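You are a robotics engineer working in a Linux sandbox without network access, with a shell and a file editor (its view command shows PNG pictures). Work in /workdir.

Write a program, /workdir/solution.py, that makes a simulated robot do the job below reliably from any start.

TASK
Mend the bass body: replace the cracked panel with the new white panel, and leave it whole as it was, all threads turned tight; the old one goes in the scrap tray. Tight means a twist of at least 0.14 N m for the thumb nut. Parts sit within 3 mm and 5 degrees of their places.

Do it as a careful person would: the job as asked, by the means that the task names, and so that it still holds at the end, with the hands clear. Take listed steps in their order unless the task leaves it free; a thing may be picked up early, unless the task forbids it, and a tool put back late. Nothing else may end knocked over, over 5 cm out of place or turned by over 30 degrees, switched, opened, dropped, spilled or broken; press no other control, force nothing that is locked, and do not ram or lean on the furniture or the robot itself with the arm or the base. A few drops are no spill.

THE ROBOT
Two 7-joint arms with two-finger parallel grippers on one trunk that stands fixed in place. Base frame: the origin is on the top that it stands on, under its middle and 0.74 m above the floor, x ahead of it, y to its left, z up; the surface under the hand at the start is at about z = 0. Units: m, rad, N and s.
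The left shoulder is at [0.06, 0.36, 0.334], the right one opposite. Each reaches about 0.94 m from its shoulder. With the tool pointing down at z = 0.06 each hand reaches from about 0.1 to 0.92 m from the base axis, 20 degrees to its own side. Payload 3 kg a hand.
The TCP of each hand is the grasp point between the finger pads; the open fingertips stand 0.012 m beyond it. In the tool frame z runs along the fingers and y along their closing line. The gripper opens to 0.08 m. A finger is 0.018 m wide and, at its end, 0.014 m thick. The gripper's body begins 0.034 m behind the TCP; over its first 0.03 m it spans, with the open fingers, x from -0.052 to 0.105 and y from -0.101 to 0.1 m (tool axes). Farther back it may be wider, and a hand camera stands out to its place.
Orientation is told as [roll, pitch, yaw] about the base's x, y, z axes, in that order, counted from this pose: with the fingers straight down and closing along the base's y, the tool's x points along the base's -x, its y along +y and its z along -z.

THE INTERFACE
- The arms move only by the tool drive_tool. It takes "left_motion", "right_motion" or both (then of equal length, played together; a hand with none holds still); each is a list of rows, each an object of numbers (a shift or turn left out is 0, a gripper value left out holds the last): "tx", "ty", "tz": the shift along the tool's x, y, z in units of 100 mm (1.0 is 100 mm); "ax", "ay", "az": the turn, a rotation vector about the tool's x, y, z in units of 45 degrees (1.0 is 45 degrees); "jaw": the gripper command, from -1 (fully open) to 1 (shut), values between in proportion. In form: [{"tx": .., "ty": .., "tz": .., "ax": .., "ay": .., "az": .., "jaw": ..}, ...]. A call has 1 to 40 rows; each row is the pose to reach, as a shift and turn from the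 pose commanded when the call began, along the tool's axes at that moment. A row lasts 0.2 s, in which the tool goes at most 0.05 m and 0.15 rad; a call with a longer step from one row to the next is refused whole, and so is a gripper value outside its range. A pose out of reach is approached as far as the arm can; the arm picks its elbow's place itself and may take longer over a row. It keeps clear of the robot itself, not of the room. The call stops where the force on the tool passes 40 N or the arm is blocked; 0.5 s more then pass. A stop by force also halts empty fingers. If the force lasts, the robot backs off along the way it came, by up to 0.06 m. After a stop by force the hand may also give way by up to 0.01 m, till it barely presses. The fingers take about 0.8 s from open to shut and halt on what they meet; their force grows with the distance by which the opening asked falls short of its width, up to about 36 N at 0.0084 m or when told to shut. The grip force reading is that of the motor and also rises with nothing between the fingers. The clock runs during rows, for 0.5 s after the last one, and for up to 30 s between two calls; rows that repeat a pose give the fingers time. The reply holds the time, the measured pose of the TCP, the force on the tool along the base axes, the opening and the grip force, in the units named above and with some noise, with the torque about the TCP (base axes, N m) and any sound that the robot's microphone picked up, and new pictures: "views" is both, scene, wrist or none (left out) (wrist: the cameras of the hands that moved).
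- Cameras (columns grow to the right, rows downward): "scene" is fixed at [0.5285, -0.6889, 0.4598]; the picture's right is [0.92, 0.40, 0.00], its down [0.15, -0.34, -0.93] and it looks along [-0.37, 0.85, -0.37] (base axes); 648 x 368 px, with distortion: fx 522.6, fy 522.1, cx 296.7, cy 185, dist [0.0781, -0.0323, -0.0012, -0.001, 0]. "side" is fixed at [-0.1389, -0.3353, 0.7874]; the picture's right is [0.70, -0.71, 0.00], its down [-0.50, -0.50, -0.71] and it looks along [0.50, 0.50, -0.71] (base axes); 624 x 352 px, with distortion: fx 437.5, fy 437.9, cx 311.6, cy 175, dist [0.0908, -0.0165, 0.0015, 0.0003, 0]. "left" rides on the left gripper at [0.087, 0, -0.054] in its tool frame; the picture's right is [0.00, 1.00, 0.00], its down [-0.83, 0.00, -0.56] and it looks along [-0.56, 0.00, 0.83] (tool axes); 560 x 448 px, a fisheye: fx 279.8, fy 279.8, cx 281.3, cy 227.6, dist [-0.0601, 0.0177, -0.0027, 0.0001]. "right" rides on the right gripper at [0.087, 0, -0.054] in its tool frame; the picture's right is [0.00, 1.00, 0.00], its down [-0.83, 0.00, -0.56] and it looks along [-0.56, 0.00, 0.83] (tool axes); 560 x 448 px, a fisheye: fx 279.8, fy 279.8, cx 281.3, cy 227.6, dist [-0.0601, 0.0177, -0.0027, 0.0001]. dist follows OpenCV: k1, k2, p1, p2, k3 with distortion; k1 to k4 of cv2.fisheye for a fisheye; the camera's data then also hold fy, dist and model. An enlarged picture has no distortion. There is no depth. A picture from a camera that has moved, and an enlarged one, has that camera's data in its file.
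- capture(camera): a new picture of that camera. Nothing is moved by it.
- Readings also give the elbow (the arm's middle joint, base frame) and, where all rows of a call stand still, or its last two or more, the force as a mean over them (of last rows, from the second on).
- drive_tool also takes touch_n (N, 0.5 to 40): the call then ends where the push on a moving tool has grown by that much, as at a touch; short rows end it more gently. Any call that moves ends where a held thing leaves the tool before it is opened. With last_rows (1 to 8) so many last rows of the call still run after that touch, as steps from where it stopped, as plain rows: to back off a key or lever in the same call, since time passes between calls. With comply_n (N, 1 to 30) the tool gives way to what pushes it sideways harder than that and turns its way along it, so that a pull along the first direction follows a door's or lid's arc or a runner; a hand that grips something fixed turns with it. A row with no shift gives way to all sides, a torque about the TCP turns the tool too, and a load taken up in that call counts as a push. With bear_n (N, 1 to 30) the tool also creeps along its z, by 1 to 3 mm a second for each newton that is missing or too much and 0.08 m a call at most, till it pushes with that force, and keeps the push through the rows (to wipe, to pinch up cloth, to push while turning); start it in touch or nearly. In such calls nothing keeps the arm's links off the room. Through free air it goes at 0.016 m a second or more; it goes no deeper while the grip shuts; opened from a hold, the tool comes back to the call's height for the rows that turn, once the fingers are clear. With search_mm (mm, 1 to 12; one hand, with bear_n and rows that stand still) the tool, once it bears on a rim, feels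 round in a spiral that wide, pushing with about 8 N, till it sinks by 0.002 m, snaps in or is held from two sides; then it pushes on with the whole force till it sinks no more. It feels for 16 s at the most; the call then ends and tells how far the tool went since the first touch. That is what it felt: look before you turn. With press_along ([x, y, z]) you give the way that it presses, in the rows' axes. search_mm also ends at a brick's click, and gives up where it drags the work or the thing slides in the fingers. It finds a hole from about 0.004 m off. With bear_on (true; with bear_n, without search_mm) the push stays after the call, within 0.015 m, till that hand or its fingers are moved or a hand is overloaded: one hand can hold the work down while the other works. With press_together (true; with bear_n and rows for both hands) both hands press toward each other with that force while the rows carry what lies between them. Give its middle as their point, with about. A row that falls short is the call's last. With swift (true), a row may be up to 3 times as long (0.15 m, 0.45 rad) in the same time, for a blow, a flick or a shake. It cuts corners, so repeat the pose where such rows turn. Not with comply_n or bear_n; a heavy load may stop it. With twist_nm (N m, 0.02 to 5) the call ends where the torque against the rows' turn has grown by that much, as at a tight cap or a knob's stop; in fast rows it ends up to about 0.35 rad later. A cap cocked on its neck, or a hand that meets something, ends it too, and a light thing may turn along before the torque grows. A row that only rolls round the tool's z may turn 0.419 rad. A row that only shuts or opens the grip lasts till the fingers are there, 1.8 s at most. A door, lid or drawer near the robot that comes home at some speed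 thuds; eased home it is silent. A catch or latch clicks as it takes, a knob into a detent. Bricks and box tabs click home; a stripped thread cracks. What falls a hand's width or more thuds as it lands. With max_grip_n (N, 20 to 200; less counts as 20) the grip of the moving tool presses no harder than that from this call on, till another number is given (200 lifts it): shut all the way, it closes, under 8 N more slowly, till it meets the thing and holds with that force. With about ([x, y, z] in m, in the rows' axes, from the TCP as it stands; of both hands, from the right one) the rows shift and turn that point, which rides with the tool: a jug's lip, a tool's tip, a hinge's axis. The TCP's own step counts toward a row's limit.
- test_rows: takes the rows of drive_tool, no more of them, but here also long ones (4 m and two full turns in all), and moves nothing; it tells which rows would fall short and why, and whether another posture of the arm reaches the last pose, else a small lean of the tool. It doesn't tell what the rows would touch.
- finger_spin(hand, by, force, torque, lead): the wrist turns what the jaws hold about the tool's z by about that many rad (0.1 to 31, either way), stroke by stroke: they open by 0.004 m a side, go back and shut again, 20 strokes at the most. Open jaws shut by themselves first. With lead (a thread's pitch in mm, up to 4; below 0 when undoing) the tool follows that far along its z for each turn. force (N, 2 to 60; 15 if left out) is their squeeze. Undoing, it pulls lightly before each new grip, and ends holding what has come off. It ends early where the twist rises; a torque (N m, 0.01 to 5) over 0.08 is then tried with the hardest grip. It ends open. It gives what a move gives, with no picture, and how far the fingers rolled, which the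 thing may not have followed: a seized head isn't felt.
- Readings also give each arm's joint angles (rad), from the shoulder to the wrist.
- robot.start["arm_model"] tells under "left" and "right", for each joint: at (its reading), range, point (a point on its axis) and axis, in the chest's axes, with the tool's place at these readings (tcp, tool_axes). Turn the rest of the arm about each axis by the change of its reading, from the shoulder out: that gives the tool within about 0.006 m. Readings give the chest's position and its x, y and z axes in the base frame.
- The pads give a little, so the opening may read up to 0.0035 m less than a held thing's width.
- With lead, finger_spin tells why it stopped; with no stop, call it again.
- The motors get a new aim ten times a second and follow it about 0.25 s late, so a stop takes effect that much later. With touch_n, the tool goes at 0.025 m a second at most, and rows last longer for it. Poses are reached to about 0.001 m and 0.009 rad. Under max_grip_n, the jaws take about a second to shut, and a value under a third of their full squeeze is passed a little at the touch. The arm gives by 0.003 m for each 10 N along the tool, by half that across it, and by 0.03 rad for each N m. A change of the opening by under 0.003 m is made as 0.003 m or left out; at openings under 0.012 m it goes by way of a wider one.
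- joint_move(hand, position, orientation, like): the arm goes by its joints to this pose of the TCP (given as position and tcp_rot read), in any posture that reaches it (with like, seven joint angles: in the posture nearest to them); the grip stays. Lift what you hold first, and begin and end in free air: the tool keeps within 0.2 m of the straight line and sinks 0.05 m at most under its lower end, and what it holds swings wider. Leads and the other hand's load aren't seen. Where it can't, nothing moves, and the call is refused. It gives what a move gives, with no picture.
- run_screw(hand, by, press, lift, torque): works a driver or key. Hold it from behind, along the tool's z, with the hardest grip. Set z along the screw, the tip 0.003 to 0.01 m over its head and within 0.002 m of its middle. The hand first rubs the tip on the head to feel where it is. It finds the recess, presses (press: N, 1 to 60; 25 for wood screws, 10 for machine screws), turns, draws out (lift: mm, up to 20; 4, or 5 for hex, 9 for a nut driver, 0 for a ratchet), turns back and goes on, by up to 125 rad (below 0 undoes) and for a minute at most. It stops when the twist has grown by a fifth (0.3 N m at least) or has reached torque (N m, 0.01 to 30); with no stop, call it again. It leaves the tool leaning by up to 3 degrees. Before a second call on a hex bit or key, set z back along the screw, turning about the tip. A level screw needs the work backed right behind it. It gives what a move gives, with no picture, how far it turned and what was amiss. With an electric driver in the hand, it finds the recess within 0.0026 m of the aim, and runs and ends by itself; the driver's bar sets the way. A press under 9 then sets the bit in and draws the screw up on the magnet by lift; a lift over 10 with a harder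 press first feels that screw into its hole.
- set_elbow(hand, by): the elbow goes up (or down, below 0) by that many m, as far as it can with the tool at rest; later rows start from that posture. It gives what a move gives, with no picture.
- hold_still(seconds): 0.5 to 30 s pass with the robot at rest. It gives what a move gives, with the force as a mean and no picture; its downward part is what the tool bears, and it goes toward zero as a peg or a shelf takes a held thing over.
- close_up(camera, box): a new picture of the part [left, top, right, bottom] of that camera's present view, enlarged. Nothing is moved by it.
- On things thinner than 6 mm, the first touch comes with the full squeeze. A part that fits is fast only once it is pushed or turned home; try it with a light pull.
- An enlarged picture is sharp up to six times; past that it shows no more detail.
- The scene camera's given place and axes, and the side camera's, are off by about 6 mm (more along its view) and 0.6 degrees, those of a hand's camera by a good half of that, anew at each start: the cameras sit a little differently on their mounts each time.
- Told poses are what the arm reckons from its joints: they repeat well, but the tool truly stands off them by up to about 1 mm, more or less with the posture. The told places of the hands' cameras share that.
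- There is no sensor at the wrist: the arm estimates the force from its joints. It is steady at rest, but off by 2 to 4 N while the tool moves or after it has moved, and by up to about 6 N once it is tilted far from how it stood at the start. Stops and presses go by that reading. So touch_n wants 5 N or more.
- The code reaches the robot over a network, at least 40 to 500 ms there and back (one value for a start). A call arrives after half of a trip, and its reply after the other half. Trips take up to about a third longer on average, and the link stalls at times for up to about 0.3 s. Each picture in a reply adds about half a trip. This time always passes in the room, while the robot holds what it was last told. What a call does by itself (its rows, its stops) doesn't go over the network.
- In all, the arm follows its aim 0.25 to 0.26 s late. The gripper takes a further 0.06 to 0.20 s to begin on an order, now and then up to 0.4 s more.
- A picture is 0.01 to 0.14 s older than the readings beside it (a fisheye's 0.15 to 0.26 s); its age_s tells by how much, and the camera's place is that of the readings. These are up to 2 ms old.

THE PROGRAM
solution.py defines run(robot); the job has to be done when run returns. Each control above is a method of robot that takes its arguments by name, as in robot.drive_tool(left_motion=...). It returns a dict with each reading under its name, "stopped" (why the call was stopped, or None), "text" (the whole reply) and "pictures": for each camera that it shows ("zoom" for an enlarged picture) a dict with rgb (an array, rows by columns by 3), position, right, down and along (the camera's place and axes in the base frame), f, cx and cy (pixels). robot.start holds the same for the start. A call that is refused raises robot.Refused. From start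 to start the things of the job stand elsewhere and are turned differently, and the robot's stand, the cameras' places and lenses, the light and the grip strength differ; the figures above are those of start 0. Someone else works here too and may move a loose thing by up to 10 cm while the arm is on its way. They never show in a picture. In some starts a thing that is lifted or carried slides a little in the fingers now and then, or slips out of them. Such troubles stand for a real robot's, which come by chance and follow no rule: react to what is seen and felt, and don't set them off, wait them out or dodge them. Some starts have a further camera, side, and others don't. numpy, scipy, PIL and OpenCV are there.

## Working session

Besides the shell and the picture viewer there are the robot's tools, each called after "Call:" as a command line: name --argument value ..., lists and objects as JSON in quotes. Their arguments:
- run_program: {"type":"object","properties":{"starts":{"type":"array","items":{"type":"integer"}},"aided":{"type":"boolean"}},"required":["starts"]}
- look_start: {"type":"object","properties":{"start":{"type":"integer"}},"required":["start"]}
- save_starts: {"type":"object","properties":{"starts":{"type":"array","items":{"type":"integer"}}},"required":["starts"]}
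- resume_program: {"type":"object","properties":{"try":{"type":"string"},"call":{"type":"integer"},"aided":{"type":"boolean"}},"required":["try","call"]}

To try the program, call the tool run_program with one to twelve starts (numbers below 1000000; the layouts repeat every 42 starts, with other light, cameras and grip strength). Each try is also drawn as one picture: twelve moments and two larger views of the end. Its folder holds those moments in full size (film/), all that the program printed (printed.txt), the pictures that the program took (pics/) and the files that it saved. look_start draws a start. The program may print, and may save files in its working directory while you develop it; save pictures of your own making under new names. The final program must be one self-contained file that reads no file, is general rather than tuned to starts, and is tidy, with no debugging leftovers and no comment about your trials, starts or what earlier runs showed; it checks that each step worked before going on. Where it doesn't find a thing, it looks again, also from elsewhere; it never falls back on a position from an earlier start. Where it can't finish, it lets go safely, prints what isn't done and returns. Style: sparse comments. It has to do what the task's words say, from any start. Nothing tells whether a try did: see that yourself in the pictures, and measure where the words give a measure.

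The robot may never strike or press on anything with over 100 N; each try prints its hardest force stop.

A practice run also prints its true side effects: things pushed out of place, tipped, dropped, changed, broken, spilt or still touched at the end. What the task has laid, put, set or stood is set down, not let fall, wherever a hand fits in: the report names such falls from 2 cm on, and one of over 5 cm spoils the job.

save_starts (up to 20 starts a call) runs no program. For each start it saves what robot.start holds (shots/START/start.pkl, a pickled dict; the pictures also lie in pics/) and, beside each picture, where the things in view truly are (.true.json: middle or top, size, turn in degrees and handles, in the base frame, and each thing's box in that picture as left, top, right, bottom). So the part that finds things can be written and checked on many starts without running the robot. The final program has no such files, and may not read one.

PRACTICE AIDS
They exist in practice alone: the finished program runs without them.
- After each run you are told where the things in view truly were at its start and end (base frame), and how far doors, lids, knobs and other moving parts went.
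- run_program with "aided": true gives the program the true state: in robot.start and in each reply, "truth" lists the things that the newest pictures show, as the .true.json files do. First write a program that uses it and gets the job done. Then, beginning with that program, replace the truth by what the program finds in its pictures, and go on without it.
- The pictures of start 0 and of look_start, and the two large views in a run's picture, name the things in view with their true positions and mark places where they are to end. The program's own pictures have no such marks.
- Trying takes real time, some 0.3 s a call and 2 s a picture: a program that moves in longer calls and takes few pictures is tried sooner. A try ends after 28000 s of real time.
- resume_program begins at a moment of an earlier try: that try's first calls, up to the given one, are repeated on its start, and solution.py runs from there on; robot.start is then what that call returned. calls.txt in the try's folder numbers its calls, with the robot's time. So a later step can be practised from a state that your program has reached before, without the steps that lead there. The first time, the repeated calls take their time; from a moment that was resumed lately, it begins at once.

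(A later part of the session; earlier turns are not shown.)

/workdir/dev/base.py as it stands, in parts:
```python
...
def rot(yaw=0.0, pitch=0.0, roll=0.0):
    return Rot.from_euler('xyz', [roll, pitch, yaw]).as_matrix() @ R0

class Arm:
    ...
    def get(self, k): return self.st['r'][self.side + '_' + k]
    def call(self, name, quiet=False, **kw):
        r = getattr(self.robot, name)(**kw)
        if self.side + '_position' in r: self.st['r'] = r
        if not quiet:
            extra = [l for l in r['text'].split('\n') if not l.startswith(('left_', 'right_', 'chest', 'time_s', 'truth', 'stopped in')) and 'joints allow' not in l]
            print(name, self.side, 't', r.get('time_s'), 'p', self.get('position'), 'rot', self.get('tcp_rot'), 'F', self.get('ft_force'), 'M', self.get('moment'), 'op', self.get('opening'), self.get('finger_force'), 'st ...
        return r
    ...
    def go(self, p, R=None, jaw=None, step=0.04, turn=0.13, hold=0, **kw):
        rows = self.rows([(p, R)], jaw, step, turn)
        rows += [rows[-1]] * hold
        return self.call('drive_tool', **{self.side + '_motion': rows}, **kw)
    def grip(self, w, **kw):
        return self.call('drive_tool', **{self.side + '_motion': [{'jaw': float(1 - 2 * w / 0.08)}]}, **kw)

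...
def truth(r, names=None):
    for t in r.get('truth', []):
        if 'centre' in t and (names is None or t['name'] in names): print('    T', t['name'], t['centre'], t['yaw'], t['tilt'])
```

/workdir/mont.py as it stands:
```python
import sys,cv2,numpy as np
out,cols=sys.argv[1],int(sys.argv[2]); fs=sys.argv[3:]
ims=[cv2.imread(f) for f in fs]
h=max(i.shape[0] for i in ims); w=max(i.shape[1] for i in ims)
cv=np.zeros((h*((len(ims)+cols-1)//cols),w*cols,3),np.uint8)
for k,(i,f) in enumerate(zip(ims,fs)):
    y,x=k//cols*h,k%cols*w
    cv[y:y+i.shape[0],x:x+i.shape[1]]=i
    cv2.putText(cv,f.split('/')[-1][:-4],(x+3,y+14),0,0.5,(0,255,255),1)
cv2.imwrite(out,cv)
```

Call:
resume_program --try "runs/006_start0" --call 55 --aided true

```text
start 0: the program ran to its end; ended at 294 s after 18 calls; force stops 0; side effects: gb nut3 is still touched; picture: runs/007_start0/film.png
truly, at the start (base frame, m): white panel middle [0.223, 0.175, 0.012], turned -90.0 degrees; thumb nut middle [0.254, -0.041, 0.056], turned -90.0 degrees; dome knob middle [0.254, -0.041, 0.071], turned -90.0 degrees; thumb nut middle [0.254, -0.089, 0.056], turned -90.0 degrees; dome knob middle [0.254, -0.089, 0.071], turned -90.0 degrees; thumb nut middle [0.254, -0.137, 0.056], turned -90.0 degrees; dome knob middle [0.254, -0.137, 0.071], turned -90.0 degrees; switch tip middle [0.254, -0.185, 0.067], turned -90.0 degrees; cracked panel middle [0.254, -0.113, 0.048], turned -90.0 degrees; scrap tray top [0.344, 0.195, 0.004], turned -84.0 degrees; leaflet middle [0.546, 0.256, 0.133], turned -90.0 degrees; bass body middle [0.349, -0.19, 0.038], turned -90.0 degrees; scrap tray middle [0.344, 0.195, 0.013], turned -84.0 degrees
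truly, at the end (base frame, m): white panel middle [0.223, 0.175, 0.012], turned -90.0 degrees; thumb nut middle [0.254, -0.041, 0.056], turned -90.0 degrees; dome knob middle [0.254, -0.041, 0.071], turned -90.0 degrees; thumb nut middle [0.254, -0.089, 0.056], turned -90.0 degrees; dome knob middle [0.254, -0.089, 0.071], turned -90.0 degrees; thumb nut middle [0.254, -0.138, 0.097], turned -162.0 degrees; dome knob middle [0.438, -0.124, 0.053], turned -90.0 degrees; switch tip middle [0.44, -0.17, 0.054], turned -90.0 degrees; cracked panel middle [0.254, -0.113, 0.048], turned -90.0 degrees; scrap tray top [0.344, 0.195, 0.004], turned -84.0 degrees; bass body middle [0.349, -0.19, 0.038], turned -90.0 degrees; patch plug middle [0.291, -0.621, 0.007], turned 132.0 degrees; scrap tray middle [0.344, 0.195, 0.013], turned -84.0 degrees; patch plug middle [0.249, -0.621, 0.007], turned 8.0 degrees; power plug middle [0.207, -0.628, 0.006], turned 8.0 degrees; patch lead middle [0.27, -0.738, 0.003]
0.058] 80.0 0
    T bass body [0.349, -0.19, 0.038] -90.0 0
finger_spin left t 164.2 p [0.2537, -0.137, 0.0679] rot [-0.01, 0.004, -0.662] F [0.2, -0.6, -0.4] M [0.22, 0.01, -0.04] op 0.0335 0.0 stop None ['fingers rolled: -6.283', 'strokes: 4']
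    T thumb nut [0.254, -0.041, 0.056] -90.0 0
    T thumb nut [0.254, -0.089, 0.056] -90.0 0
    T thumb nut [0.254, -0.137, 0.059] 77.0 0
    T bass body [0.349, -0.19, 0.038] -90.0 0
finger_spin left t 198.7 p [0.2539, -0.137, 0.0692] rot [-0.012, -0.002, -0.654] F [0.2, 0.2, 1.9] M [-0.07, 0.05, 0.11] op 0.0333 0.0 stop None ['fingers rolled: -6.283', 'strokes: 4']
    T thumb nut [0.254, -0.041, 0.056] -90.0 0
    T thumb nut [0.254, -0.089, 0.056] -90.0 0
    T thumb nut [0.254, -0.137, 0.061] 71.0 0
    T bass body [0.349, -0.19, 0.038] -90.0 0
finger_spin left t 231.8 p [0.254, -0.1367, 0.0707] rot [-0.014, 0.0, -0.649] F [-0.6, 2.1, -0.6] M [-0.23, -0.14, -0.02] op 0.0322 0.0 stop None ['fingers rolled: -6.283', 'strokes: 4']
    T thumb nut [0.254, -0.041, 0.056] -90.0 0
    T thumb nut [0.254, -0.089, 0.056] -90.0 0
    T thumb nut [0.254, -0.137, 0.062] 71.0 0
    T bass body [0.349, -0.19, 0.038] -90.0 0
finger_spin left t 266.1 p [0.254, -0.1372, 0.0714] rot [-0.021, 0.0, -0.646] F [-0.3, 0.3, 0.2] M [0.02, -0.09, -0.02] op 0.0322 0.1 stop None ['fingers rolled: -6.283', 'strokes: 4']
    T thumb nut [0.254, -0.041, 0.056] -90.0 0
    T thumb nut [0.254, -0.089, 0.056] -90.0 0
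    T thumb nut [0.254, -0.137, 0.063] 71.0 0
    T bass body [0.349, -0.19, 0.038] -90.0 0
finger_spin left t 285.4 p [0.2545, -0.1363, 0.0775] rot [0.003, 0.028, 1.109] F [-1.1, 0.4, -0.5] M [0.02, -0.17, 0.05] op 0.0203 35.7 stop it has come off its thread and is still held ['fingers rolled: -4.887', 'strokes: 3', 'stopped: it has come off its thread and is still held']
    T thumb nut [0.254, -0.041, 0.056] -90.0 0
    T thumb nut [0.254, -0.089, 0.056] -90.0 0
    T thumb nut [0.254, -0.137, 0.069] -9.0 2
    T bass body [0.349, -0.19, 0.038] -90.0 0
drive_tool left t 288.0 p [0.2543, -0.1359, 0.1101] rot [0.003, 0.028, 1.109] F [-0.8, -0.7, -0.6] M [0.15, -0.13, 0.0] op 0.0203 36.7 stop None []
    T thumb nut [0.254, -0.041, 0.056] -90.0 0
    T thumb nut [0.254, -0.089, 0.056] -90.0 0
    T thumb nut [0.254, -0.136, 0.102] -9.0 2
    T bass body [0.349, -0.19, 0.038] -90.0 0
drive_tool left t 293.1 p [0.2547, -0.1379, 0.1056] rot [-0.004, 0.0, -1.564] F [-0.1, 0.1, 0.3] M [-0.13, -0.14, 0.03] op 0.0203 36.2 stop None []
```

```bash
cd /workdir; ls runs
```

```text
002_start1
005_start0
006_start0
007_start0
```

```bash
cd /workdir; ls runs/007_start0/pics | grep png | tr '\n' ' '; P=runs/007_start0/pics; python3 mont.py v/m.png 3 $(ls $P/*zoom.png | tail -3); head -5 runs/007_start0/printed.txt; tail -5 runs/007_start0/calls.txt
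```

```text
069_zoom.png 073_left.png 076_left.png 079_left.png 082_left.png 085_left.png 088_left.png 089_zoom.png 090_left.png 091_left.png 092_zoom.png 093_zoom.png hold_still left t 97.0 p [0.2543, -0.1374, 0.0655] rot [-0.007, 0.004, -0.665] F [-1.1, 0.3, -0.4] M [0.02, -0.17, 0.14] op 0.033 0.1 stop None []
finger_spin left t 130.2 p [0.2541, -0.1372, 0.0665] rot [-0.011, 0.001, -0.665] F [-1.2, 0.2, 0.8] M [-0.03, -0.14, 0.04] op 0.0328 0.0 stop None ['fingers rolled: -6.283', 'strokes: 4']
    T thumb nut [0.254, -0.041, 0.056] -90.0 0
    T thumb nut [0.254, -0.089, 0.056] -90.0 0
    T thumb nut [0.254, -0.137, 0.058] 80.0 0
69 286.2 s close_up
70 288.0 s drive_tool
71 293.1 s drive_tool
72 293.7 s close_up
73 294.1 s close_up
```

View /workdir/v/m.png

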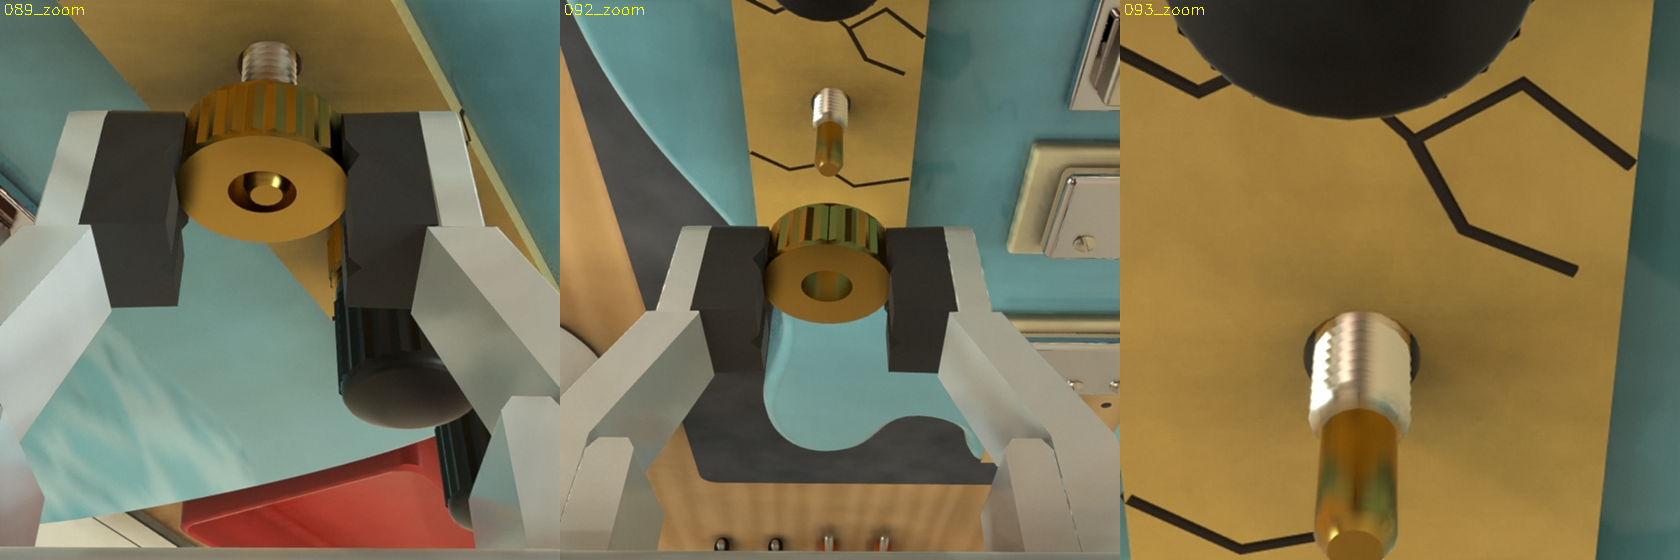

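```bash
cd /workdir; cat > dev/ex4.py <<'E'
def run(robot):
    st = {'r': robot.start}
    L, R = Arm(robot, 'left', st), Arm(robot, 'right', st)
    L.call('hold_still', seconds=0.5)
    P = np.array([0.2541, -0.1371, 0.0])
    up = lambda z: P + [0, 0, z]
    L.go(up(0.09), rot(0.2), hold=2)
    L.go(up(0.09), rot(0.2), hold=2)
    r = L.go(up(0.068), rot(0.2), step=0.002, touch_n=5, hold=2, views='wrist'); truth(r, ['thumb nut'])
    def stroke(a, dz, **kw):
        n = math.ceil(abs(a) / 0.41)
        rows = [{'az': a * (i + 1) / n / (math.pi / 4), 'tz': dz * 10 * (i + 1) / n} for i in range(n)]
        try:
            return L.call('drive_tool', left_motion=rows, **kw)
        except robot.Refused as e:
            print('refused', e)
            return L.call('drive_tool', left_motion=rows, swift=True, **kw)
    A = 4.0
    for k in range(7):
        r = stroke(A, 0.00125 * A / 6.283, twist_nm=0.3, views='wrist'); truth(r, ['thumb nut'])
        L.grip(0.029)
        stroke(-A, 0)
        L.grip(0.0)
    for k in range(2):
        r = L.call('finger_spin', hand='left', by=20, force=15, torque=0.2, lead=1.25)
        r = robot.capture(camera='left'); truth(r, ['thumb nut'])
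    Y = rot(-math.pi / 2)
    L.go(up(0.11), None, step=0.02)
    L.go([0.438, -0.124, 0.11], Y, jaw=0.04)
    L.go([0.438, -0.124, 0.0575], Y, step=0.02, hold=2)
    L.grip(0.0)
    r = L.go([0.438, -0.124, 0.10], Y, step=0.02, views='wrist'); truth(r, ['dome knob']); print(L.p)
    L.go(up(0.10), Y, hold=2)
    L.go(up(0.092), Y, hold=2)
    for i in range(14):
        L.call('drive_tool', left_motion=[{'tz': 0.015}] * 3)
    r = robot.capture(camera='left'); truth(r, ['dome knob'])
    L.grip(0.04)
    r = L.go(up(0.11), Y, step=0.02, views='wrist'); truth(r, ['dome knob'])
    L.go([0.44, -0.17, 0.11], Y, jaw=0.036)
    L.go([0.44, -0.17, 0.0575], Y, step=0.02, hold=2)
    L.grip(0.0)
    r = L.go([0.44, -0.17, 0.10], Y, step=0.02, views='wrist'); truth(r, ['switch tip'])
    P[1] -= 0.048
    L.go(up(0.10), Y, hold=2)
    L.go(up(0.088), Y, hold=2)
    for i in range(15):
        L.call('drive_tool', left_motion=[{'tz': 0.015}] * 3)
    r = robot.capture(camera='left'); truth(r, ['switch tip'])
    L.grip(0.04)
    r = L.go(up(0.11), Y, step=0.02, views='wrist'); truth(r, ['switch tip'])
E
cat dev/base.py dev/ex4.py > solution.py
```

```text
(no output)
```

Call:
resume_program --try "runs/007_start0" --call 73 --aided true

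```text
start 0: the program ran to its end; ended at 486 s after 84 calls; force stops 0; side effects: none; picture: runs/008_start0/film.png
truly, at the start (base frame, m): white panel middle [0.223, 0.175, 0.012], turned -90.0 degrees; thumb nut middle [0.254, -0.041, 0.056], turned -90.0 degrees; dome knob middle [0.254, -0.041, 0.071], turned -90.0 degrees; thumb nut middle [0.254, -0.089, 0.056], turned -90.0 degrees; dome knob middle [0.254, -0.089, 0.071], turned -90.0 degrees; thumb nut middle [0.254, -0.137, 0.056], turned -90.0 degrees; dome knob middle [0.254, -0.137, 0.071], turned -90.0 degrees; switch tip middle [0.254, -0.185, 0.067], turned -90.0 degrees; cracked panel middle [0.254, -0.113, 0.048], turned -90.0 degrees; scrap tray top [0.344, 0.195, 0.004], turned -84.0 degrees; leaflet middle [0.546, 0.256, 0.133], turned -90.0 degrees; bass body middle [0.349, -0.19, 0.038], turned -90.0 degrees; scrap tray middle [0.344, 0.195, 0.013], turned -84.0 degrees
truly, at the end (base frame, m): white panel middle [0.223, 0.175, 0.012], turned -90.0 degrees; thumb nut middle [0.254, -0.041, 0.056], turned -90.0 degrees; dome knob middle [0.254, -0.041, 0.071], turned -90.0 degrees; thumb nut middle [0.254, -0.089, 0.056], turned -90.0 degrees; dome knob middle [0.254, -0.089, 0.071], turned -90.0 degrees; thumb nut middle [0.254, -0.137, 0.056], turned -72.0 degrees; dome knob middle [0.438, -0.124, 0.053], turned -90.0 degrees; switch tip middle [0.44, -0.17, 0.054], turned -90.0 degrees; cracked panel middle [0.254, -0.113, 0.048], turned -90.0 degrees; scrap tray top [0.344, 0.195, 0.004], turned -84.0 degrees; bass body middle [0.349, -0.19, 0.038], turned -90.0 degrees; scrap tray middle [0.344, 0.195, 0.013], turned -84.0 degrees; patch plug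 middle [0.291, -0.621, 0.007], turned 132.0 degrees; patch plug middle [0.249, -0.621, 0.007], turned 8.0 degrees; power plug middle [0.207, -0.628, 0.006], turned 8.0 degrees; patch lead middle [0.27, -0.738, 0.003]
0.1341, 0.0868] rot [-0.004, 0.0, 0.697] F [-0.6, -0.2, 1.2] M [0.09, -0.01, 0.01] op 0.0 28.2 stop None []
drive_tool left t 465.2 p [0.2898, -0.1338, 0.085] rot [-0.004, 0.0, 0.697] F [-0.5, -0.2, 1.4] M [0.06, -0.03, 0.06] op 0.0 27.8 stop None []
drive_tool left t 466.6 p [0.2898, -0.1339, 0.083] rot [-0.004, 0.0, 0.697] F [-1.2, 0.2, 1.8] M [0.02, -0.17, 0.06] op 0.0 28.1 stop None []
drive_tool left t 468.0 p [0.2899, -0.134, 0.082] rot [-0.004, 0.0, 0.697] F [-1.2, 0.4, 1.2] M [-0.05, -0.14, 0.03] op 0.0 27.7 stop None []
drive_tool left t 469.5 p [0.2903, -0.1347, 0.0802] rot [-0.004, 0.0, 0.697] F [-1.2, 0.6, 0.7] M [-0.09, -0.07, 0.01] op 0.0 27.4 stop None []
drive_tool left t 470.8 p [0.2903, -0.1348, 0.079] rot [-0.004, 0.0, 0.697] F [-1.4, 0.9, 0.6] M [-0.14, -0.11, 0.03] op 0.0 28.2 stop None []
drive_tool left t 472.2 p [0.2905, -0.1346, 0.0771] rot [-0.004, 0.0, 0.697] F [-1.0, 1.7, 0.8] M [-0.2, -0.06, -0.01] op 0.0 28.3 stop None []
drive_tool left t 473.6 p [0.2895, -0.1352, 0.0757] rot [-0.004, 0.0, 0.697] F [-1.4, 1.6, 1.2] M [-0.26, -0.16, 0.02] op 0.0 27.7 stop None []
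drive_tool left t 475.0 p [0.2895, -0.1351, 0.0742] rot [-0.004, 0.0, 0.697] F [-1.3, 1.4, 1.3] M [-0.22, -0.15, 0.03] op 0.0 28.0 stop None []
drive_tool left t 476.4 p [0.2896, -0.135, 0.0725] rot [-0.004, 0.0, 0.697] F [-1.3, 1.8, 1.5] M [-0.26, -0.14, 0.03] op 0.0 28.2 stop None []
drive_tool left t 477.8 p [0.2897, -0.1352, 0.0714] rot [-0.004, 0.0, 0.697] F [-0.7, 1.2, 1.6] M [-0.18, -0.08, 0.05] op 0.0 28.0 stop None []
drive_tool left t 479.2 p [0.2896, -0.1348, 0.0697] rot [-0.004, 0.0, 0.697] F [-0.4, 1.3, 1.3] M [-0.15, -0.05, 0.06] op 0.0 27.4 stop None []
drive_tool left t 480.6 p [0.2897, -0.1349, 0.0677] rot [-0.004, 0.0, 0.697] F [-1.0, 1.4, 1.6] M [-0.06, -0.11, -0.02] op 0.0 27.8 stop None []
drive_tool left t 482.0 p [0.2897, -0.135, 0.0667] rot [-0.004, 0.0, 0.697] F [-0.5, 1.3, 1.3] M [-0.06, -0.04, -0.01] op 0.0 28.0 stop None []
    T switch tip [0.44, -0.17, 0.054] -90.0 0
drive_tool left t 484.3 p [0.2898, -0.135, 0.0667] rot [-0.004, 0.0, 0.697] F [-0.5, 1.4, 1.2] M [-0.07, -0.04, 0.0] op 0.04 0.0 stop None []
drive_tool left t 485.3 p [0.2897, -0.1349, 0.0666] rot [-0.002, 0.0, 0.688] F [-0.9, 1.6, 1.6] M [-0.09, -0.06, 0.04] op 0.04 0.0 stop None ['left hand out of reach, approached as far as the arm can: row 1 (row 1: joint 7 at its end (1 is at the shoulder); short by 0.004 m and 0.122 rad)']
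    T switch tip [0.44, -0.17, 0.054] -90.0 0
```

```bash
cd /workdir; grep -v -e '-0.041' -e '-0.089' runs/008_start0/printed.txt | sed 's/drive_tool left//; s/stop None//' | cut -c1-220
```

```text
hold_still left t 295.6 p [0.2541, -0.1375, 0.1053] rot [-0.002, 0.002, -1.566] F [-0.3, 0.2, -0.1] M [-0.09, -0.15, 0.0] op 0.0203 35.5  []
 t 299.7 p [0.2541, -0.137, 0.0898] rot [-0.004, -0.005, 0.192] F [0.2, 0.4, 0.7] M [0.03, -0.08, -0.07] op 0.0203 36.2  []
 t 301.1 p [0.254, -0.1373, 0.0906] rot [0.004, 0.005, 0.199] F [-0.1, 0.6, 0.0] M [-0.06, -0.04, -0.02] op 0.0203 36.2  []
 t 304.1 p [0.2539, -0.137, 0.0726] rot [-0.004, 0.003, 0.204] F [-1.0, 1.1, -0.1] M [-0.06, -0.11, -0.03] op 0.0203 36.4 stop stopped in row 11 (left hand): the force on the tool changed by as much as was asked; the  []
    T thumb nut [0.254, -0.137, 0.064] -60.0 0
 t 307.4 p [0.2535, -0.137, 0.0718] rot [0.0, 0.0, 2.499] F [1.3, -0.2, 0.6] M [0.11, 0.01, 0.02] op 0.0203 36.2  []
    T thumb nut [0.254, -0.137, 0.063] 71.0 0
 t 309.3 p [0.2535, -0.137, 0.0718] rot [0.0, 0.0, 2.487] F [0.6, 0.0, 0.9] M [0.1, 0.02, 0.04] op 0.0294 0.1  []
 t 312.0 p [0.2544, -0.137, 0.0716] rot [0.0, 0.005, 0.213] F [-1.9, -0.3, 0.2] M [0.06, -0.09, 0.08] op 0.0294 0.1  []
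 t 313.6 p [0.2534, -0.1373, 0.0715] rot [0.002, -0.002, 0.205] F [-2.2, 2.1, -0.1] M [0.14, -0.12, 0.01] op 0.0211 35.6  []
 t 316.4 p [0.2539, -0.137, 0.0707] rot [0.004, 0.002, 2.485] F [0.1, -1.2, 0.2] M [0.12, -0.02, -0.03] op 0.0211 36.2  []
    T thumb nut [0.254, -0.137, 0.062] -159.0 0
 t 317.8 p [0.2539, -0.1369, 0.0707] rot [0.003, 0.002, 2.489] F [-0.4, -1.3, 0.3] M [0.14, -0.05, -0.02] op 0.0291 0.1  []
 t 320.6 p [0.254, -0.1373, 0.0708] rot [-0.005, 0.002, 0.208] F [-1.1, 0.6, 0.2] M [0.01, -0.15, -0.04] op 0.0291 0.0  []
 t 322.1 p [0.2539, -0.1368, 0.0706] rot [-0.003, 0.002, 0.208] F [-1.9, 2.4, 0.2] M [0.09, -0.13, -0.04] op 0.0208 36.0  []
 t 324.9 p [0.2535, -0.1369, 0.07] rot [-0.002, 0.002, 2.486] F [0.5, -1.0, 0.4] M [0.13, -0.08, -0.03] op 0.0208 36.0  []
    T thumb nut [0.254, -0.137, 0.061] -28.0 0
 t 326.8 p [0.2535, -0.1369, 0.07] rot [0.0, 0.002, 2.489] F [-0.1, -1.0, 0.4] M [0.13, -0.06, -0.01] op 0.0289 0.0  []
 t 329.6 p [0.254, -0.1372, 0.0702] rot [-0.004, 0.002, 0.215] F [-0.4, 0.3, 1.2] M [-0.03, -0.06, -0.01] op 0.0289 0.1  []
 t 330.8 p [0.254, -0.1371, 0.0703] rot [-0.004, 0.002, 0.206] F [-0.5, 1.7, 1.3] M [-0.04, -0.05, 0.0] op 0.0203 36.0  []
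 t 333.7 p [0.2535, -0.1369, 0.0695] rot [-0.004, -0.002, 2.485] F [-2.4, 4.7, 2.1] M [-0.09, -0.08, 0.0] op 0.0203 35.9  []
    T thumb nut [0.254, -0.137, 0.061] 104.0 0
 t 335.1 p [0.2536, -0.1369, 0.0692] rot [-0.002, -0.002, 2.485] F [-0.8, 0.2, 0.5] M [0.0, -0.05, -0.01] op 0.0294 0.1  []
 t 337.9 p [0.2535, -0.1372, 0.0694] rot [-0.002, 0.0, 0.211] F [-0.8, 0.1, -0.4] M [0.09, -0.09, -0.08] op 0.0294 0.0  []
 t 339.1 p [0.2538, -0.1372, 0.0693] rot [0.0, -0.002, 0.202] F [-0.1, -0.5, -0.5] M [0.11, -0.03, -0.08] op 0.0211 36.0  []
 t 342.3 p [0.2537, -0.137, 0.0687] rot [-0.003, 0.0, 2.489] F [-1.0, -0.2, 0.4] M [0.05, -0.11, 0.04] op 0.0211 35.7  []
    T thumb nut [0.254, -0.137, 0.06] -125.0 0
 t 343.7 p [0.2537, -0.1369, 0.0686] rot [-0.003, 0.0, 2.491] F [-1.7, -0.2, 0.1] M [0.06, -0.13, 0.03] op 0.0291 0.2  []
 t 346.5 p [0.2538, -0.1371, 0.0688] rot [-0.007, 0.002, 0.215] F [-0.5, -0.2, 0.1] M [0.09, -0.05, 0.06] op 0.0291 0.1  []
 t 347.7 p [0.254, -0.1368, 0.0689] rot [0.003, 0.002, 0.206] F [-0.5, 1.7, 0.6] M [0.03, -0.08, 0.04] op 0.0205 36.1  []
 t 350.5 p [0.2533, -0.1366, 0.0682] rot [0.0, 0.002, 2.478] F [-1.4, 2.6, -0.1] M [-0.04, 0.05, 0.01] op 0.0205 35.9  []
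    T thumb nut [0.254, -0.137, 0.059] 5.0 0
 t 352.3 p [0.2537, -0.1377, 0.068] rot [-0.002, 0.0, 2.489] F [-0.6, -0.4, -0.5] M [-0.07, -0.01, 0.04] op 0.0286 0.1  []
 t 355.1 p [0.2538, -0.1373, 0.068] rot [-0.002, 0.002, 0.209] F [-0.9, -0.2, 0.3] M [-0.1, -0.14, 0.08] op 0.0286 0.0  []
 t 356.4 p [0.2539, -0.1371, 0.0679] rot [-0.001, 0.002, 0.202] F [-1.0, -0.1, 0.4] M [0.0, -0.11, 0.11] op 0.0205 35.8  []
 t 359.2 p [0.2534, -0.1366, 0.0671] rot [0.0, 0.002, 2.48] F [-2.0, 3.1, 0.7] M [-0.02, -0.13, -0.02] op 0.0203 36.6  []
    T thumb nut [0.254, -0.137, 0.058] 139.0 0
 t 361.0 p [0.2538, -0.1375, 0.0669] rot [0.0, 0.002, 2.487] F [-1.6, -0.6, 0.0] M [0.09, -0.2, 0.0] op 0.0294 0.1  []
 t 363.9 p [0.2537, -0.137, 0.0672] rot [-0.003, 0.002, 0.209] F [-0.4, -0.7, -0.6] M [0.04, -0.04, 0.0] op 0.0294 0.2  []
 t 365.1 p [0.2538, -0.137, 0.0672] rot [-0.003, 0.002, 0.206] F [-0.7, -0.5, -0.5] M [0.1, -0.09, -0.03] op 0.0211 36.0  []
finger_spin left t 403.4 p [0.2542, -0.1369, 0.0658] rot [0.0, -0.003, 3.134] F [-0.2, 0.7, -0.5] M [0.02, -0.04, 0.0] op 0.0335 0.0 stop the twist at the wrist rose to the torque asked for ['fingers rolled: 10.524', 'st
    T thumb nut [0.254, -0.137, 0.056] -70.0 0
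finger_spin left t 421.4 p [0.254, -0.1363, 0.0661] rot [-0.002, 0.002, 1.222] F [-0.5, 1.1, 0.3] M [-0.15, -0.15, 0.03] op 0.0325 0.0 stop the twist at the wrist rose to the torque asked for ['fingers rolled: 1.902', 's
    T thumb nut [0.254, -0.137, 0.056] -72.0 0
 t 423.2 p [0.2544, -0.136, 0.1098] rot [-0.002, 0.002, 1.224] F [-1.3, 0.0, 0.1] M [0.01, -0.13, 0.04] op 0.0325 0.1  []
 t 425.2 p [0.2901, -0.134, 0.1105] rot [-0.004, 0.001, 0.697] F [-0.1, 0.4, -1.2] M [0.05, 0.09, 0.01] op 0.0395 0.1  ['left hand out of reach, approached as far as the arm can: row 5 (row 5: joint 7 at its end (1 is at
 t 426.3 p [0.2897, -0.134, 0.1103] rot [-0.004, 0.0, 0.697] F [-0.3, 0.3, -1.0] M [0.06, 0.07, 0.01] op 0.0395 0.0  ['left hand out of reach, approached as far as the arm can: row 1 (row 1: joint 7 at its end (1 is at t
 t 427.7 p [0.2897, -0.134, 0.1103] rot [-0.004, 0.0, 0.697] F [-0.3, 0.3, -1.1] M [0.06, 0.07, 0.01] op 0.0 28.1  []
 t 428.7 p [0.2897, -0.134, 0.1103] rot [-0.004, 0.0, 0.697] F [-0.2, 0.3, -1.1] M [0.06, 0.08, 0.01] op 0.0 28.4  ['left hand out of reach, approached as far as the arm can: row 1 (row 1: joint 7 at its end (1 is at the
    T dome knob [0.438, -0.124, 0.053] -90.0 0
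[ 0.2897 -0.134   0.1103]
 t 429.9 p [0.2897, -0.134, 0.1103] rot [-0.004, 0.0, 0.697] F [-0.2, 0.4, -1.0] M [0.06, 0.08, 0.01] op 0.0 28.0  ['left hand out of reach, approached as far as the arm can: row 1 (row 1: joint 7 at its end (1 is at the
 t 431.0 p [0.2897, -0.134, 0.1103] rot [-0.004, 0.0, 0.697] F [-0.2, 0.3, -1.2] M [0.06, 0.07, 0.01] op 0.0 28.4  ['left hand out of reach, approached as far as the arm can: row 1 (row 1: joint 7 at its end (1 is at the
 t 432.4 p [0.2896, -0.1341, 0.1086] rot [-0.004, 0.0, 0.697] F [-0.5, 0.0, -1.1] M [0.0, 0.02, 0.01] op 0.0 28.1  []
 t 433.8 p [0.2895, -0.1341, 0.107] rot [-0.004, 0.0, 0.697] F [-0.7, 0.4, -0.5] M [0.0, -0.05, 0.02] op 0.0 28.3  []
 t 435.2 p [0.2895, -0.1341, 0.1054] rot [-0.004, 0.0, 0.697] F [-0.9, 0.0, -0.7] M [0.02, -0.06, 0.04] op 0.0 27.8  []
 t 436.6 p [0.2898, -0.1344, 0.1044] rot [-0.004, 0.0, 0.697] F [-0.9, -0.4, -0.6] M [0.03, -0.11, 0.0] op 0.0 27.7  []
 t 438.0 p [0.2897, -0.134, 0.1028] rot [-0.004, 0.0, 0.697] F [-0.7, -1.0, -0.2] M [0.06, -0.06, -0.02] op 0.0 28.1  []
 t 439.5 p [0.2897, -0.1339, 0.1014] rot [-0.004, 0.0, 0.697] F [-1.0, -0.3, -0.6] M [-0.01, -0.11, -0.06] op 0.0 27.7  []
 t 440.9 p [0.2897, -0.134, 0.0998] rot [-0.004, 0.0, 0.697] F [-0.7, -0.1, -0.4] M [0.01, -0.03, -0.05] op 0.0 28.1  []
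 t 442.2 p [0.2898, -0.134, 0.098] rot [-0.004, 0.0, 0.697] F [-0.7, 0.6, -0.5] M [-0.06, -0.06, -0.06] op 0.0 28.2  []
 t 443.6 p [0.2896, -0.1341, 0.0971] rot [-0.004, 0.0, 0.697] F [-0.5, 0.8, 0.0] M [-0.03, -0.08, -0.03] op 0.0 27.9  []
 t 445.0 p [0.2897, -0.1341, 0.0951] rot [-0.004, 0.0, 0.697] F [-0.3, 0.5, 0.0] M [0.01, -0.05, -0.08] op 0.0 28.4  []
 t 446.4 p [0.2894, -0.134, 0.0939] rot [-0.004, 0.0, 0.697] F [-0.5, 0.4, 0.2] M [0.04, -0.08, -0.03] op 0.0 27.7  []
 t 447.9 p [0.2895, -0.1339, 0.0917] rot [-0.004, 0.0, 0.697] F [-0.5, 0.7, 0.5] M [0.03, -0.01, 0.0] op 0.0 28.1  []
 t 449.2 p [0.2898, -0.134, 0.0911] rot [-0.004, 0.0, 0.697] F [-0.7, -0.1, 0.6] M [0.05, -0.02, 0.03] op 0.0 28.4  []
 t 450.6 p [0.2897, -0.134, 0.089] rot [-0.004, 0.0, 0.697] F [-1.1, -0.1, 1.2] M [0.08, -0.06, 0.03] op 0.0 27.8  []
    T dome knob [0.438, -0.124, 0.053] -90.0 0
 t 452.5 p [0.2898, -0.134, 0.0889] rot [-0.004, 0.0, 0.697] F [-1.0, -0.2, 1.1] M [0.09, -0.05, 0.03] op 0.04 0.1  []
 t 453.6 p [0.2898, -0.134, 0.0889] rot [-0.004, 0.0, 0.697] F [-1.0, 0.0, 1.2] M [0.08, -0.04, 0.03] op 0.04 0.0  ['left hand out of reach, approached as far as the arm can: row 1 (row 1: joint 7 at its end (1 is at the
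    T dome knob [0.438, -0.124, 0.053] -90.0 0
 t 455.2 p [0.2898, -0.1339, 0.0889] rot [-0.004, 0.0, 0.697] F [-0.9, 0.0, 1.3] M [0.07, -0.03, 0.03] op 0.0359 0.1  ['left hand out of reach, approached as far as the arm can: row 1 (row 1: joint 7 at its end (1 is at 
 t 456.2 p [0.2898, -0.134, 0.0889] rot [-0.004, 0.0, 0.697] F [-0.9, 0.1, 1.3] M [0.06, -0.03, 0.03] op 0.0359 0.2  ['left hand out of reach, approached as far as the arm can: row 1 (row 1: joint 7 at its end (1 is at t
 t 457.6 p [0.2898, -0.1339, 0.0888] rot [-0.004, 0.0, 0.697] F [-0.9, -0.1, 1.2] M [0.08, -0.03, 0.03] op 0.0 27.9  []
 t 458.6 p [0.2898, -0.1339, 0.0888] rot [-0.004, 0.0, 0.697] F [-1.0, -0.1, 1.1] M [0.08, -0.04, 0.03] op 0.0 27.7  ['left hand out of reach, approached as far as the arm can: row 1 (row 1: joint 7 at its end (1 is at t
    T switch tip [0.44, -0.17, 0.054] -90.0 0
 t 459.9 p [0.2898, -0.134, 0.0888] rot [-0.004, 0.0, 0.697] F [-0.9, 0.0, 1.3] M [0.06, -0.03, 0.03] op 0.0 28.5  ['left hand out of reach, approached as far as the arm can: row 1 (row 1: joint 7 at its end (1 is at the
 t 460.9 p [0.2898, -0.134, 0.0888] rot [-0.004, 0.0, 0.697] F [-0.8, 0.2, 1.2] M [0.05, -0.03, 0.03] op 0.0 27.7  ['left hand out of reach, approached as far as the arm can: row 1 (row 1: joint 7 at its end (1 is at the
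 t 462.3 p [0.2899, -0.134, 0.0879] rot [-0.004, 0.0, 0.697] F [-0.6, -0.4, 1.7] M [0.04, -0.01, 0.02] op 0.0 27.5  []
 t 463.7 p [0.2898, -0.1341, 0.0868] rot [-0.004, 0.0, 0.697] F [-0.6, -0.2, 1.2] M [0.09, -0.01, 0.01] op 0.0 28.2  []
 t 465.2 p [0.2898, -0.1338, 0.085] rot [-0.004, 0.0, 0.697] F [-0.5, -0.2, 1.4] M [0.06, -0.03, 0.06] op 0.0 27.8  []
 t 466.6 p [0.2898, -0.1339, 0.083] rot [-0.004, 0.0, 0.697] F [-1.2, 0.2, 1.8] M [0.02, -0.17, 0.06] op 0.0 28.1  []
 t 468.0 p [0.2899, -0.134, 0.082] rot [-0.004, 0.0, 0.697] F [-1.2, 0.4, 1.2] M [-0.05, -0.14, 0.03] op 0.0 27.7  []
 t 469.5 p [0.2903, -0.1347, 0.0802] rot [-0.004, 0.0, 0.697] F [-1.2, 0.6, 0.7] M [-0.09, -0.07, 0.01] op 0.0 27.4  []
 t 470.8 p [0.2903, -0.1348, 0.079] rot [-0.004, 0.0, 0.697] F [-1.4, 0.9, 0.6] M [-0.14, -0.11, 0.03] op 0.0 28.2  []
 t 472.2 p [0.2905, -0.1346, 0.0771] rot [-0.004, 0.0, 0.697] F [-1.0, 1.7, 0.8] M [-0.2, -0.06, -0.01] op 0.0 28.3  []
 t 473.6 p [0.2895, -0.1352, 0.0757] rot [-0.004, 0.0, 0.697] F [-1.4, 1.6, 1.2] M [-0.26, -0.16, 0.02] op 0.0 27.7  []
 t 475.0 p [0.2895, -0.1351, 0.0742] rot [-0.004, 0.0, 0.697] F [-1.3, 1.4, 1.3] M [-0.22, -0.15, 0.03] op 0.0 28.0  []
 t 476.4 p [0.2896, -0.135, 0.0725] rot [-0.004, 0.0, 0.697] F [-1.3, 1.8, 1.5] M [-0.26, -0.14, 0.03] op 0.0 28.2  []
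 t 477.8 p [0.2897, -0.1352, 0.0714] rot [-0.004, 0.0, 0.697] F [-0.7, 1.2, 1.6] M [-0.18, -0.08, 0.05] op 0.0 28.0  []
 t 479.2 p [0.2896, -0.1348, 0.0697] rot [-0.004, 0.0, 0.697] F [-0.4, 1.3, 1.3] M [-0.15, -0.05, 0.06] op 0.0 27.4  []
 t 480.6 p [0.2897, -0.1349, 0.0677] rot [-0.004, 0.0, 0.697] F [-1.0, 1.4, 1.6] M [-0.06, -0.11, -0.02] op 0.0 27.8  []
 t 482.0 p [0.2897, -0.135, 0.0667] rot [-0.004, 0.0, 0.697] F [-0.5, 1.3, 1.3] M [-0.06, -0.04, -0.01] op 0.0 28.0  []
    T switch tip [0.44, -0.17, 0.054] -90.0 0
 t 484.3 p [0.2898, -0.135, 0.0667] rot [-0.004, 0.0, 0.697] F [-0.5, 1.4, 1.2] M [-0.07, -0.04, 0.0] op 0.04 0.0  []
 t 485.3 p [0.2897, -0.1349, 0.0666] rot [-0.002, 0.0, 0.688] F [-0.9, 1.6, 1.6] M [-0.09, -0.06, 0.04] op 0.04 0.0  ['left hand out of reach, approached as far as the arm can: row 1 (row 1: joint 7 at its end (1 is at t
    T switch tip [0.44, -0.17, 0.054] -90.0 0
```

```bash
cd /workdir; grep -n finger_spin runs/008_start0/calls.txt | tail -2; cat >> dev/base.py <<'E'

def wound(A):
    q = A.get('joint angles'); s = 1 if A.side == 'left' else -1
    rough = s * (q[6] - q[0] - q[2]); y = A.get('tcp_rot')[2]
    return y + 2 * math.pi * round((rough - y) / (2 * math.pi))

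def turn_to(A, yaw):
    a = -(yaw - wound(A)); n = max(1, math.ceil(abs(a) / 0.41))
    return A.call('drive_tool', **{A.side + '_motion': [{'az': a * (i + 1) / n / (math.pi / 4)} for i in range(n)]})
E
cat > dev/ex5.py <<'E'
def run(robot):
    st = {'r': robot.start}
    L, R = Arm(robot, 'left', st), Arm(robot, 'right', st)
    L.call('hold_still', seconds=0.5)
    P = np.array([0.2541, -0.1371, 0.0])
    up = lambda z: P + [0, 0, z]
    Y = rot(-math.pi / 2)
    L.go(up(0.11), None, step=0.02)
    turn_to(L, -math.pi / 2)
    L.go([0.438, -0.124, 0.11], Y, jaw=0.04)
    L.go([0.438, -0.124, 0.0575], Y, step=0.02, hold=2)
    L.grip(0.0)
    r = L.go([0.438, -0.124, 0.10], Y, step=0.02, views='wrist'); truth(r, ['dome knob'])
    L.go(up(0.10), Y, hold=2)
    L.go(up(0.086), Y, hold=2)
    for i in range(11):
        L.call('drive_tool', left_motion=[{'tz': 0.015}] * 3)
    r = robot.capture(camera='left'); truth(r, ['dome knob'])
    L.grip(0.04)
    r = L.go(up(0.11), Y, step=0.02, views='wrist'); truth(r, ['dome knob'])
    L.go([0.44, -0.17, 0.11], Y, jaw=0.036)
    L.go([0.44, -0.17, 0.0575], Y, step=0.02, hold=2)
    L.grip(0.0)
    r = L.go([0.44, -0.17, 0.10], Y, step=0.02, views='wrist'); truth(r, ['switch tip'])
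    P[1] -= 0.048
    L.go(up(0.10), Y, hold=2)
    L.go(up(0.086), Y, hold=2)
    for i in range(14):
        L.call('drive_tool', left_motion=[{'tz': 0.015}] * 3)
    r = robot.capture(camera='left'); truth(r, ['switch tip'])
    L.grip(0.04)
    r = L.go(up(0.11), Y, step=0.02, views='wrist'); truth(r, ['switch tip'])
E
cat > dev/ex6.py <<'E'
def run(robot):
    st = {'r': robot.start}
    L, R = Arm(robot, 'left', st), Arm(robot, 'right', st)
    L.call('hold_still', seconds=0.5)
    for tq in (0.25, 0.3, 0.4, 0.5, 0.7, 1.0):
        print(tq)
        r = L.call('finger_spin', hand='left', by=3, force=15, torque=tq, lead=1.25)
        r = robot.capture(camera='left'); truth(r, ['thumb nut', 'bass body'])
E
cat dev/base.py dev/ex5.py > solution.py
```

```text
106:106 403.4 s finger_spin
108:108 421.4 s finger_spin
```

Call:
resume_program --try "runs/008_start0" --call 107 --aided true

```text
start 0: the program ran to its end; ended at 473 s after 46 calls; force stops 0; side effects: none; picture: runs/009_start0/film.png
truly, at the start (base frame, m): white panel middle [0.223, 0.175, 0.012], turned -90.0 degrees; thumb nut middle [0.254, -0.041, 0.056], turned -90.0 degrees; dome knob middle [0.254, -0.041, 0.071], turned -90.0 degrees; thumb nut middle [0.254, -0.089, 0.056], turned -90.0 degrees; dome knob middle [0.254, -0.089, 0.071], turned -90.0 degrees; thumb nut middle [0.254, -0.137, 0.056], turned -90.0 degrees; dome knob middle [0.254, -0.137, 0.071], turned -90.0 degrees; switch tip middle [0.254, -0.185, 0.067], turned -90.0 degrees; cracked panel middle [0.254, -0.113, 0.048], turned -90.0 degrees; scrap tray top [0.344, 0.195, 0.004], turned -84.0 degrees; leaflet middle [0.546, 0.256, 0.133], turned -90.0 degrees; bass body middle [0.349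, -0.19, 0.038], turned -90.0 degrees; scrap tray middle [0.344, 0.195, 0.013], turned -84.0 degrees
truly, at the end (base frame, m): white panel middle [0.223, 0.175, 0.012], turned -90.0 degrees; thumb nut middle [0.254, -0.041, 0.056], turned -90.0 degrees; dome knob middle [0.254, -0.041, 0.071], turned -90.0 degrees; thumb nut middle [0.254, -0.089, 0.056], turned -90.0 degrees; dome knob middle [0.254, -0.089, 0.071], turned -90.0 degrees; thumb nut middle [0.254, -0.137, 0.056], turned -70.0 degrees; dome knob middle [0.254, -0.137, 0.071], turned -90.0 degrees; switch tip middle [0.254, -0.185, 0.066], turned -90.0 degrees; cracked panel middle [0.254, -0.113, 0.048], turned -90.0 degrees; scrap tray top [0.344, 0.195, 0.004], turned -84.0 degrees; bass body middle [0.349, -0.19, 0.038], turned -90.0 degrees; patch plug middle [0.291, -0.621, 0.007], turned 132.0 degrees; patch plug middle [0.249, -0.621, 0.007], turned 8.0 degrees; power plug middle [0.207, -0.628, 0.006], turned 8.0 degrees; scrap tray middle [0.344, 0.195, 0.013], turned -84.0 degrees; patch lead middle [0.27, -0.738, 0.003]
 35.8 stop None []
drive_tool left t 451.0 p [0.2542, -0.1853, 0.0842] rot [0.0, -0.003, -1.571] F [-1.7, 0.3, 0.6] M [-0.09, -0.17, -0.02] op 0.0127 36.2 stop None []
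drive_tool left t 452.4 p [0.2544, -0.1853, 0.0829] rot [0.0, -0.003, -1.571] F [-1.4, 0.1, 0.7] M [-0.05, -0.21, 0.04] op 0.0127 35.8 stop None []
drive_tool left t 453.9 p [0.2543, -0.1853, 0.0812] rot [0.0, -0.003, -1.571] F [-0.6, 0.1, 0.7] M [-0.04, -0.12, 0.01] op 0.0127 35.7 stop None []
drive_tool left t 455.4 p [0.2537, -0.1854, 0.081] rot [0.0, -0.003, -1.571] F [-1.9, 2.6, 3.3] M [-0.04, -0.12, -0.02] op 0.0127 36.3 stop None []
drive_tool left t 456.7 p [0.2539, -0.1852, 0.079] rot [0.0, -0.003, -1.571] F [-1.4, 1.9, 4.0] M [0.03, -0.15, -0.01] op 0.0127 36.2 stop None []
drive_tool left t 458.1 p [0.2539, -0.1852, 0.0785] rot [0.0, -0.003, -1.571] F [-1.5, 2.1, 4.8] M [0.05, -0.14, -0.03] op 0.0127 35.9 stop None []
drive_tool left t 459.5 p [0.2536, -0.1851, 0.0764] rot [0.0, -0.003, -1.571] F [-1.2, 1.7, 4.5] M [-0.05, -0.09, -0.02] op 0.0127 35.8 stop None []
drive_tool left t 460.9 p [0.2538, -0.1852, 0.0755] rot [0.0, -0.003, -1.571] F [-1.2, 2.7, 7.5] M [-0.01, -0.05, -0.01] op 0.0127 36.3 stop None []
drive_tool left t 462.3 p [0.2538, -0.1852, 0.0751] rot [0.002, -0.003, -1.571] F [-1.5, 3.4, 8.7] M [-0.02, -0.07, -0.01] op 0.0127 36.0 stop None []
drive_tool left t 463.7 p [0.2539, -0.1853, 0.0745] rot [0.002, -0.003, -1.571] F [-1.8, 4.6, 11.1] M [-0.01, -0.07, -0.01] op 0.0127 36.4 stop None []
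drive_tool left t 465.2 p [0.2539, -0.1854, 0.074] rot [0.002, -0.003, -1.571] F [-1.8, 5.2, 12.7] M [0.01, -0.03, 0.02] op 0.0127 36.2 stop None []
drive_tool left t 466.6 p [0.2537, -0.1852, 0.0699] rot [0.0, -0.003, -1.569] F [-1.8, 3.0, 7.2] M [0.0, -0.2, 0.07] op 0.0127 36.3 stop None ['heard: snap']
drive_tool left t 468.0 p [0.2537, -0.1852, 0.0695] rot [0.0, -0.003, -1.569] F [-2.2, 3.9, 9.3] M [0.02, -0.2, 0.09] op 0.0127 36.0 stop None []
drive_tool left t 469.5 p [0.2537, -0.1853, 0.0694] rot [0.002, -0.003, -1.569] F [-2.7, 6.2, 13.5] M [0.02, -0.18, 0.09] op 0.0127 36.4 stop None []
    T switch tip [0.254, -0.185, 0.066] -90.0 0
drive_tool left t 471.7 p [0.2536, -0.1852, 0.0694] rot [0.0, -0.003, -1.569] F [-1.2, 1.4, 1.3] M [-0.08, -0.2, 0.08] op 0.0398 0.0 stop None []
drive_tool left t 473.1 p [0.2544, -0.1851, 0.1056] rot [0.0, -0.003, -1.569] F [-0.9, -0.7, 0.3] M [0.02, -0.09, 0.03] op 0.0398 0.0 stop None []
    T switch tip [0.254, -0.185, 0.066] -90.0 0
```

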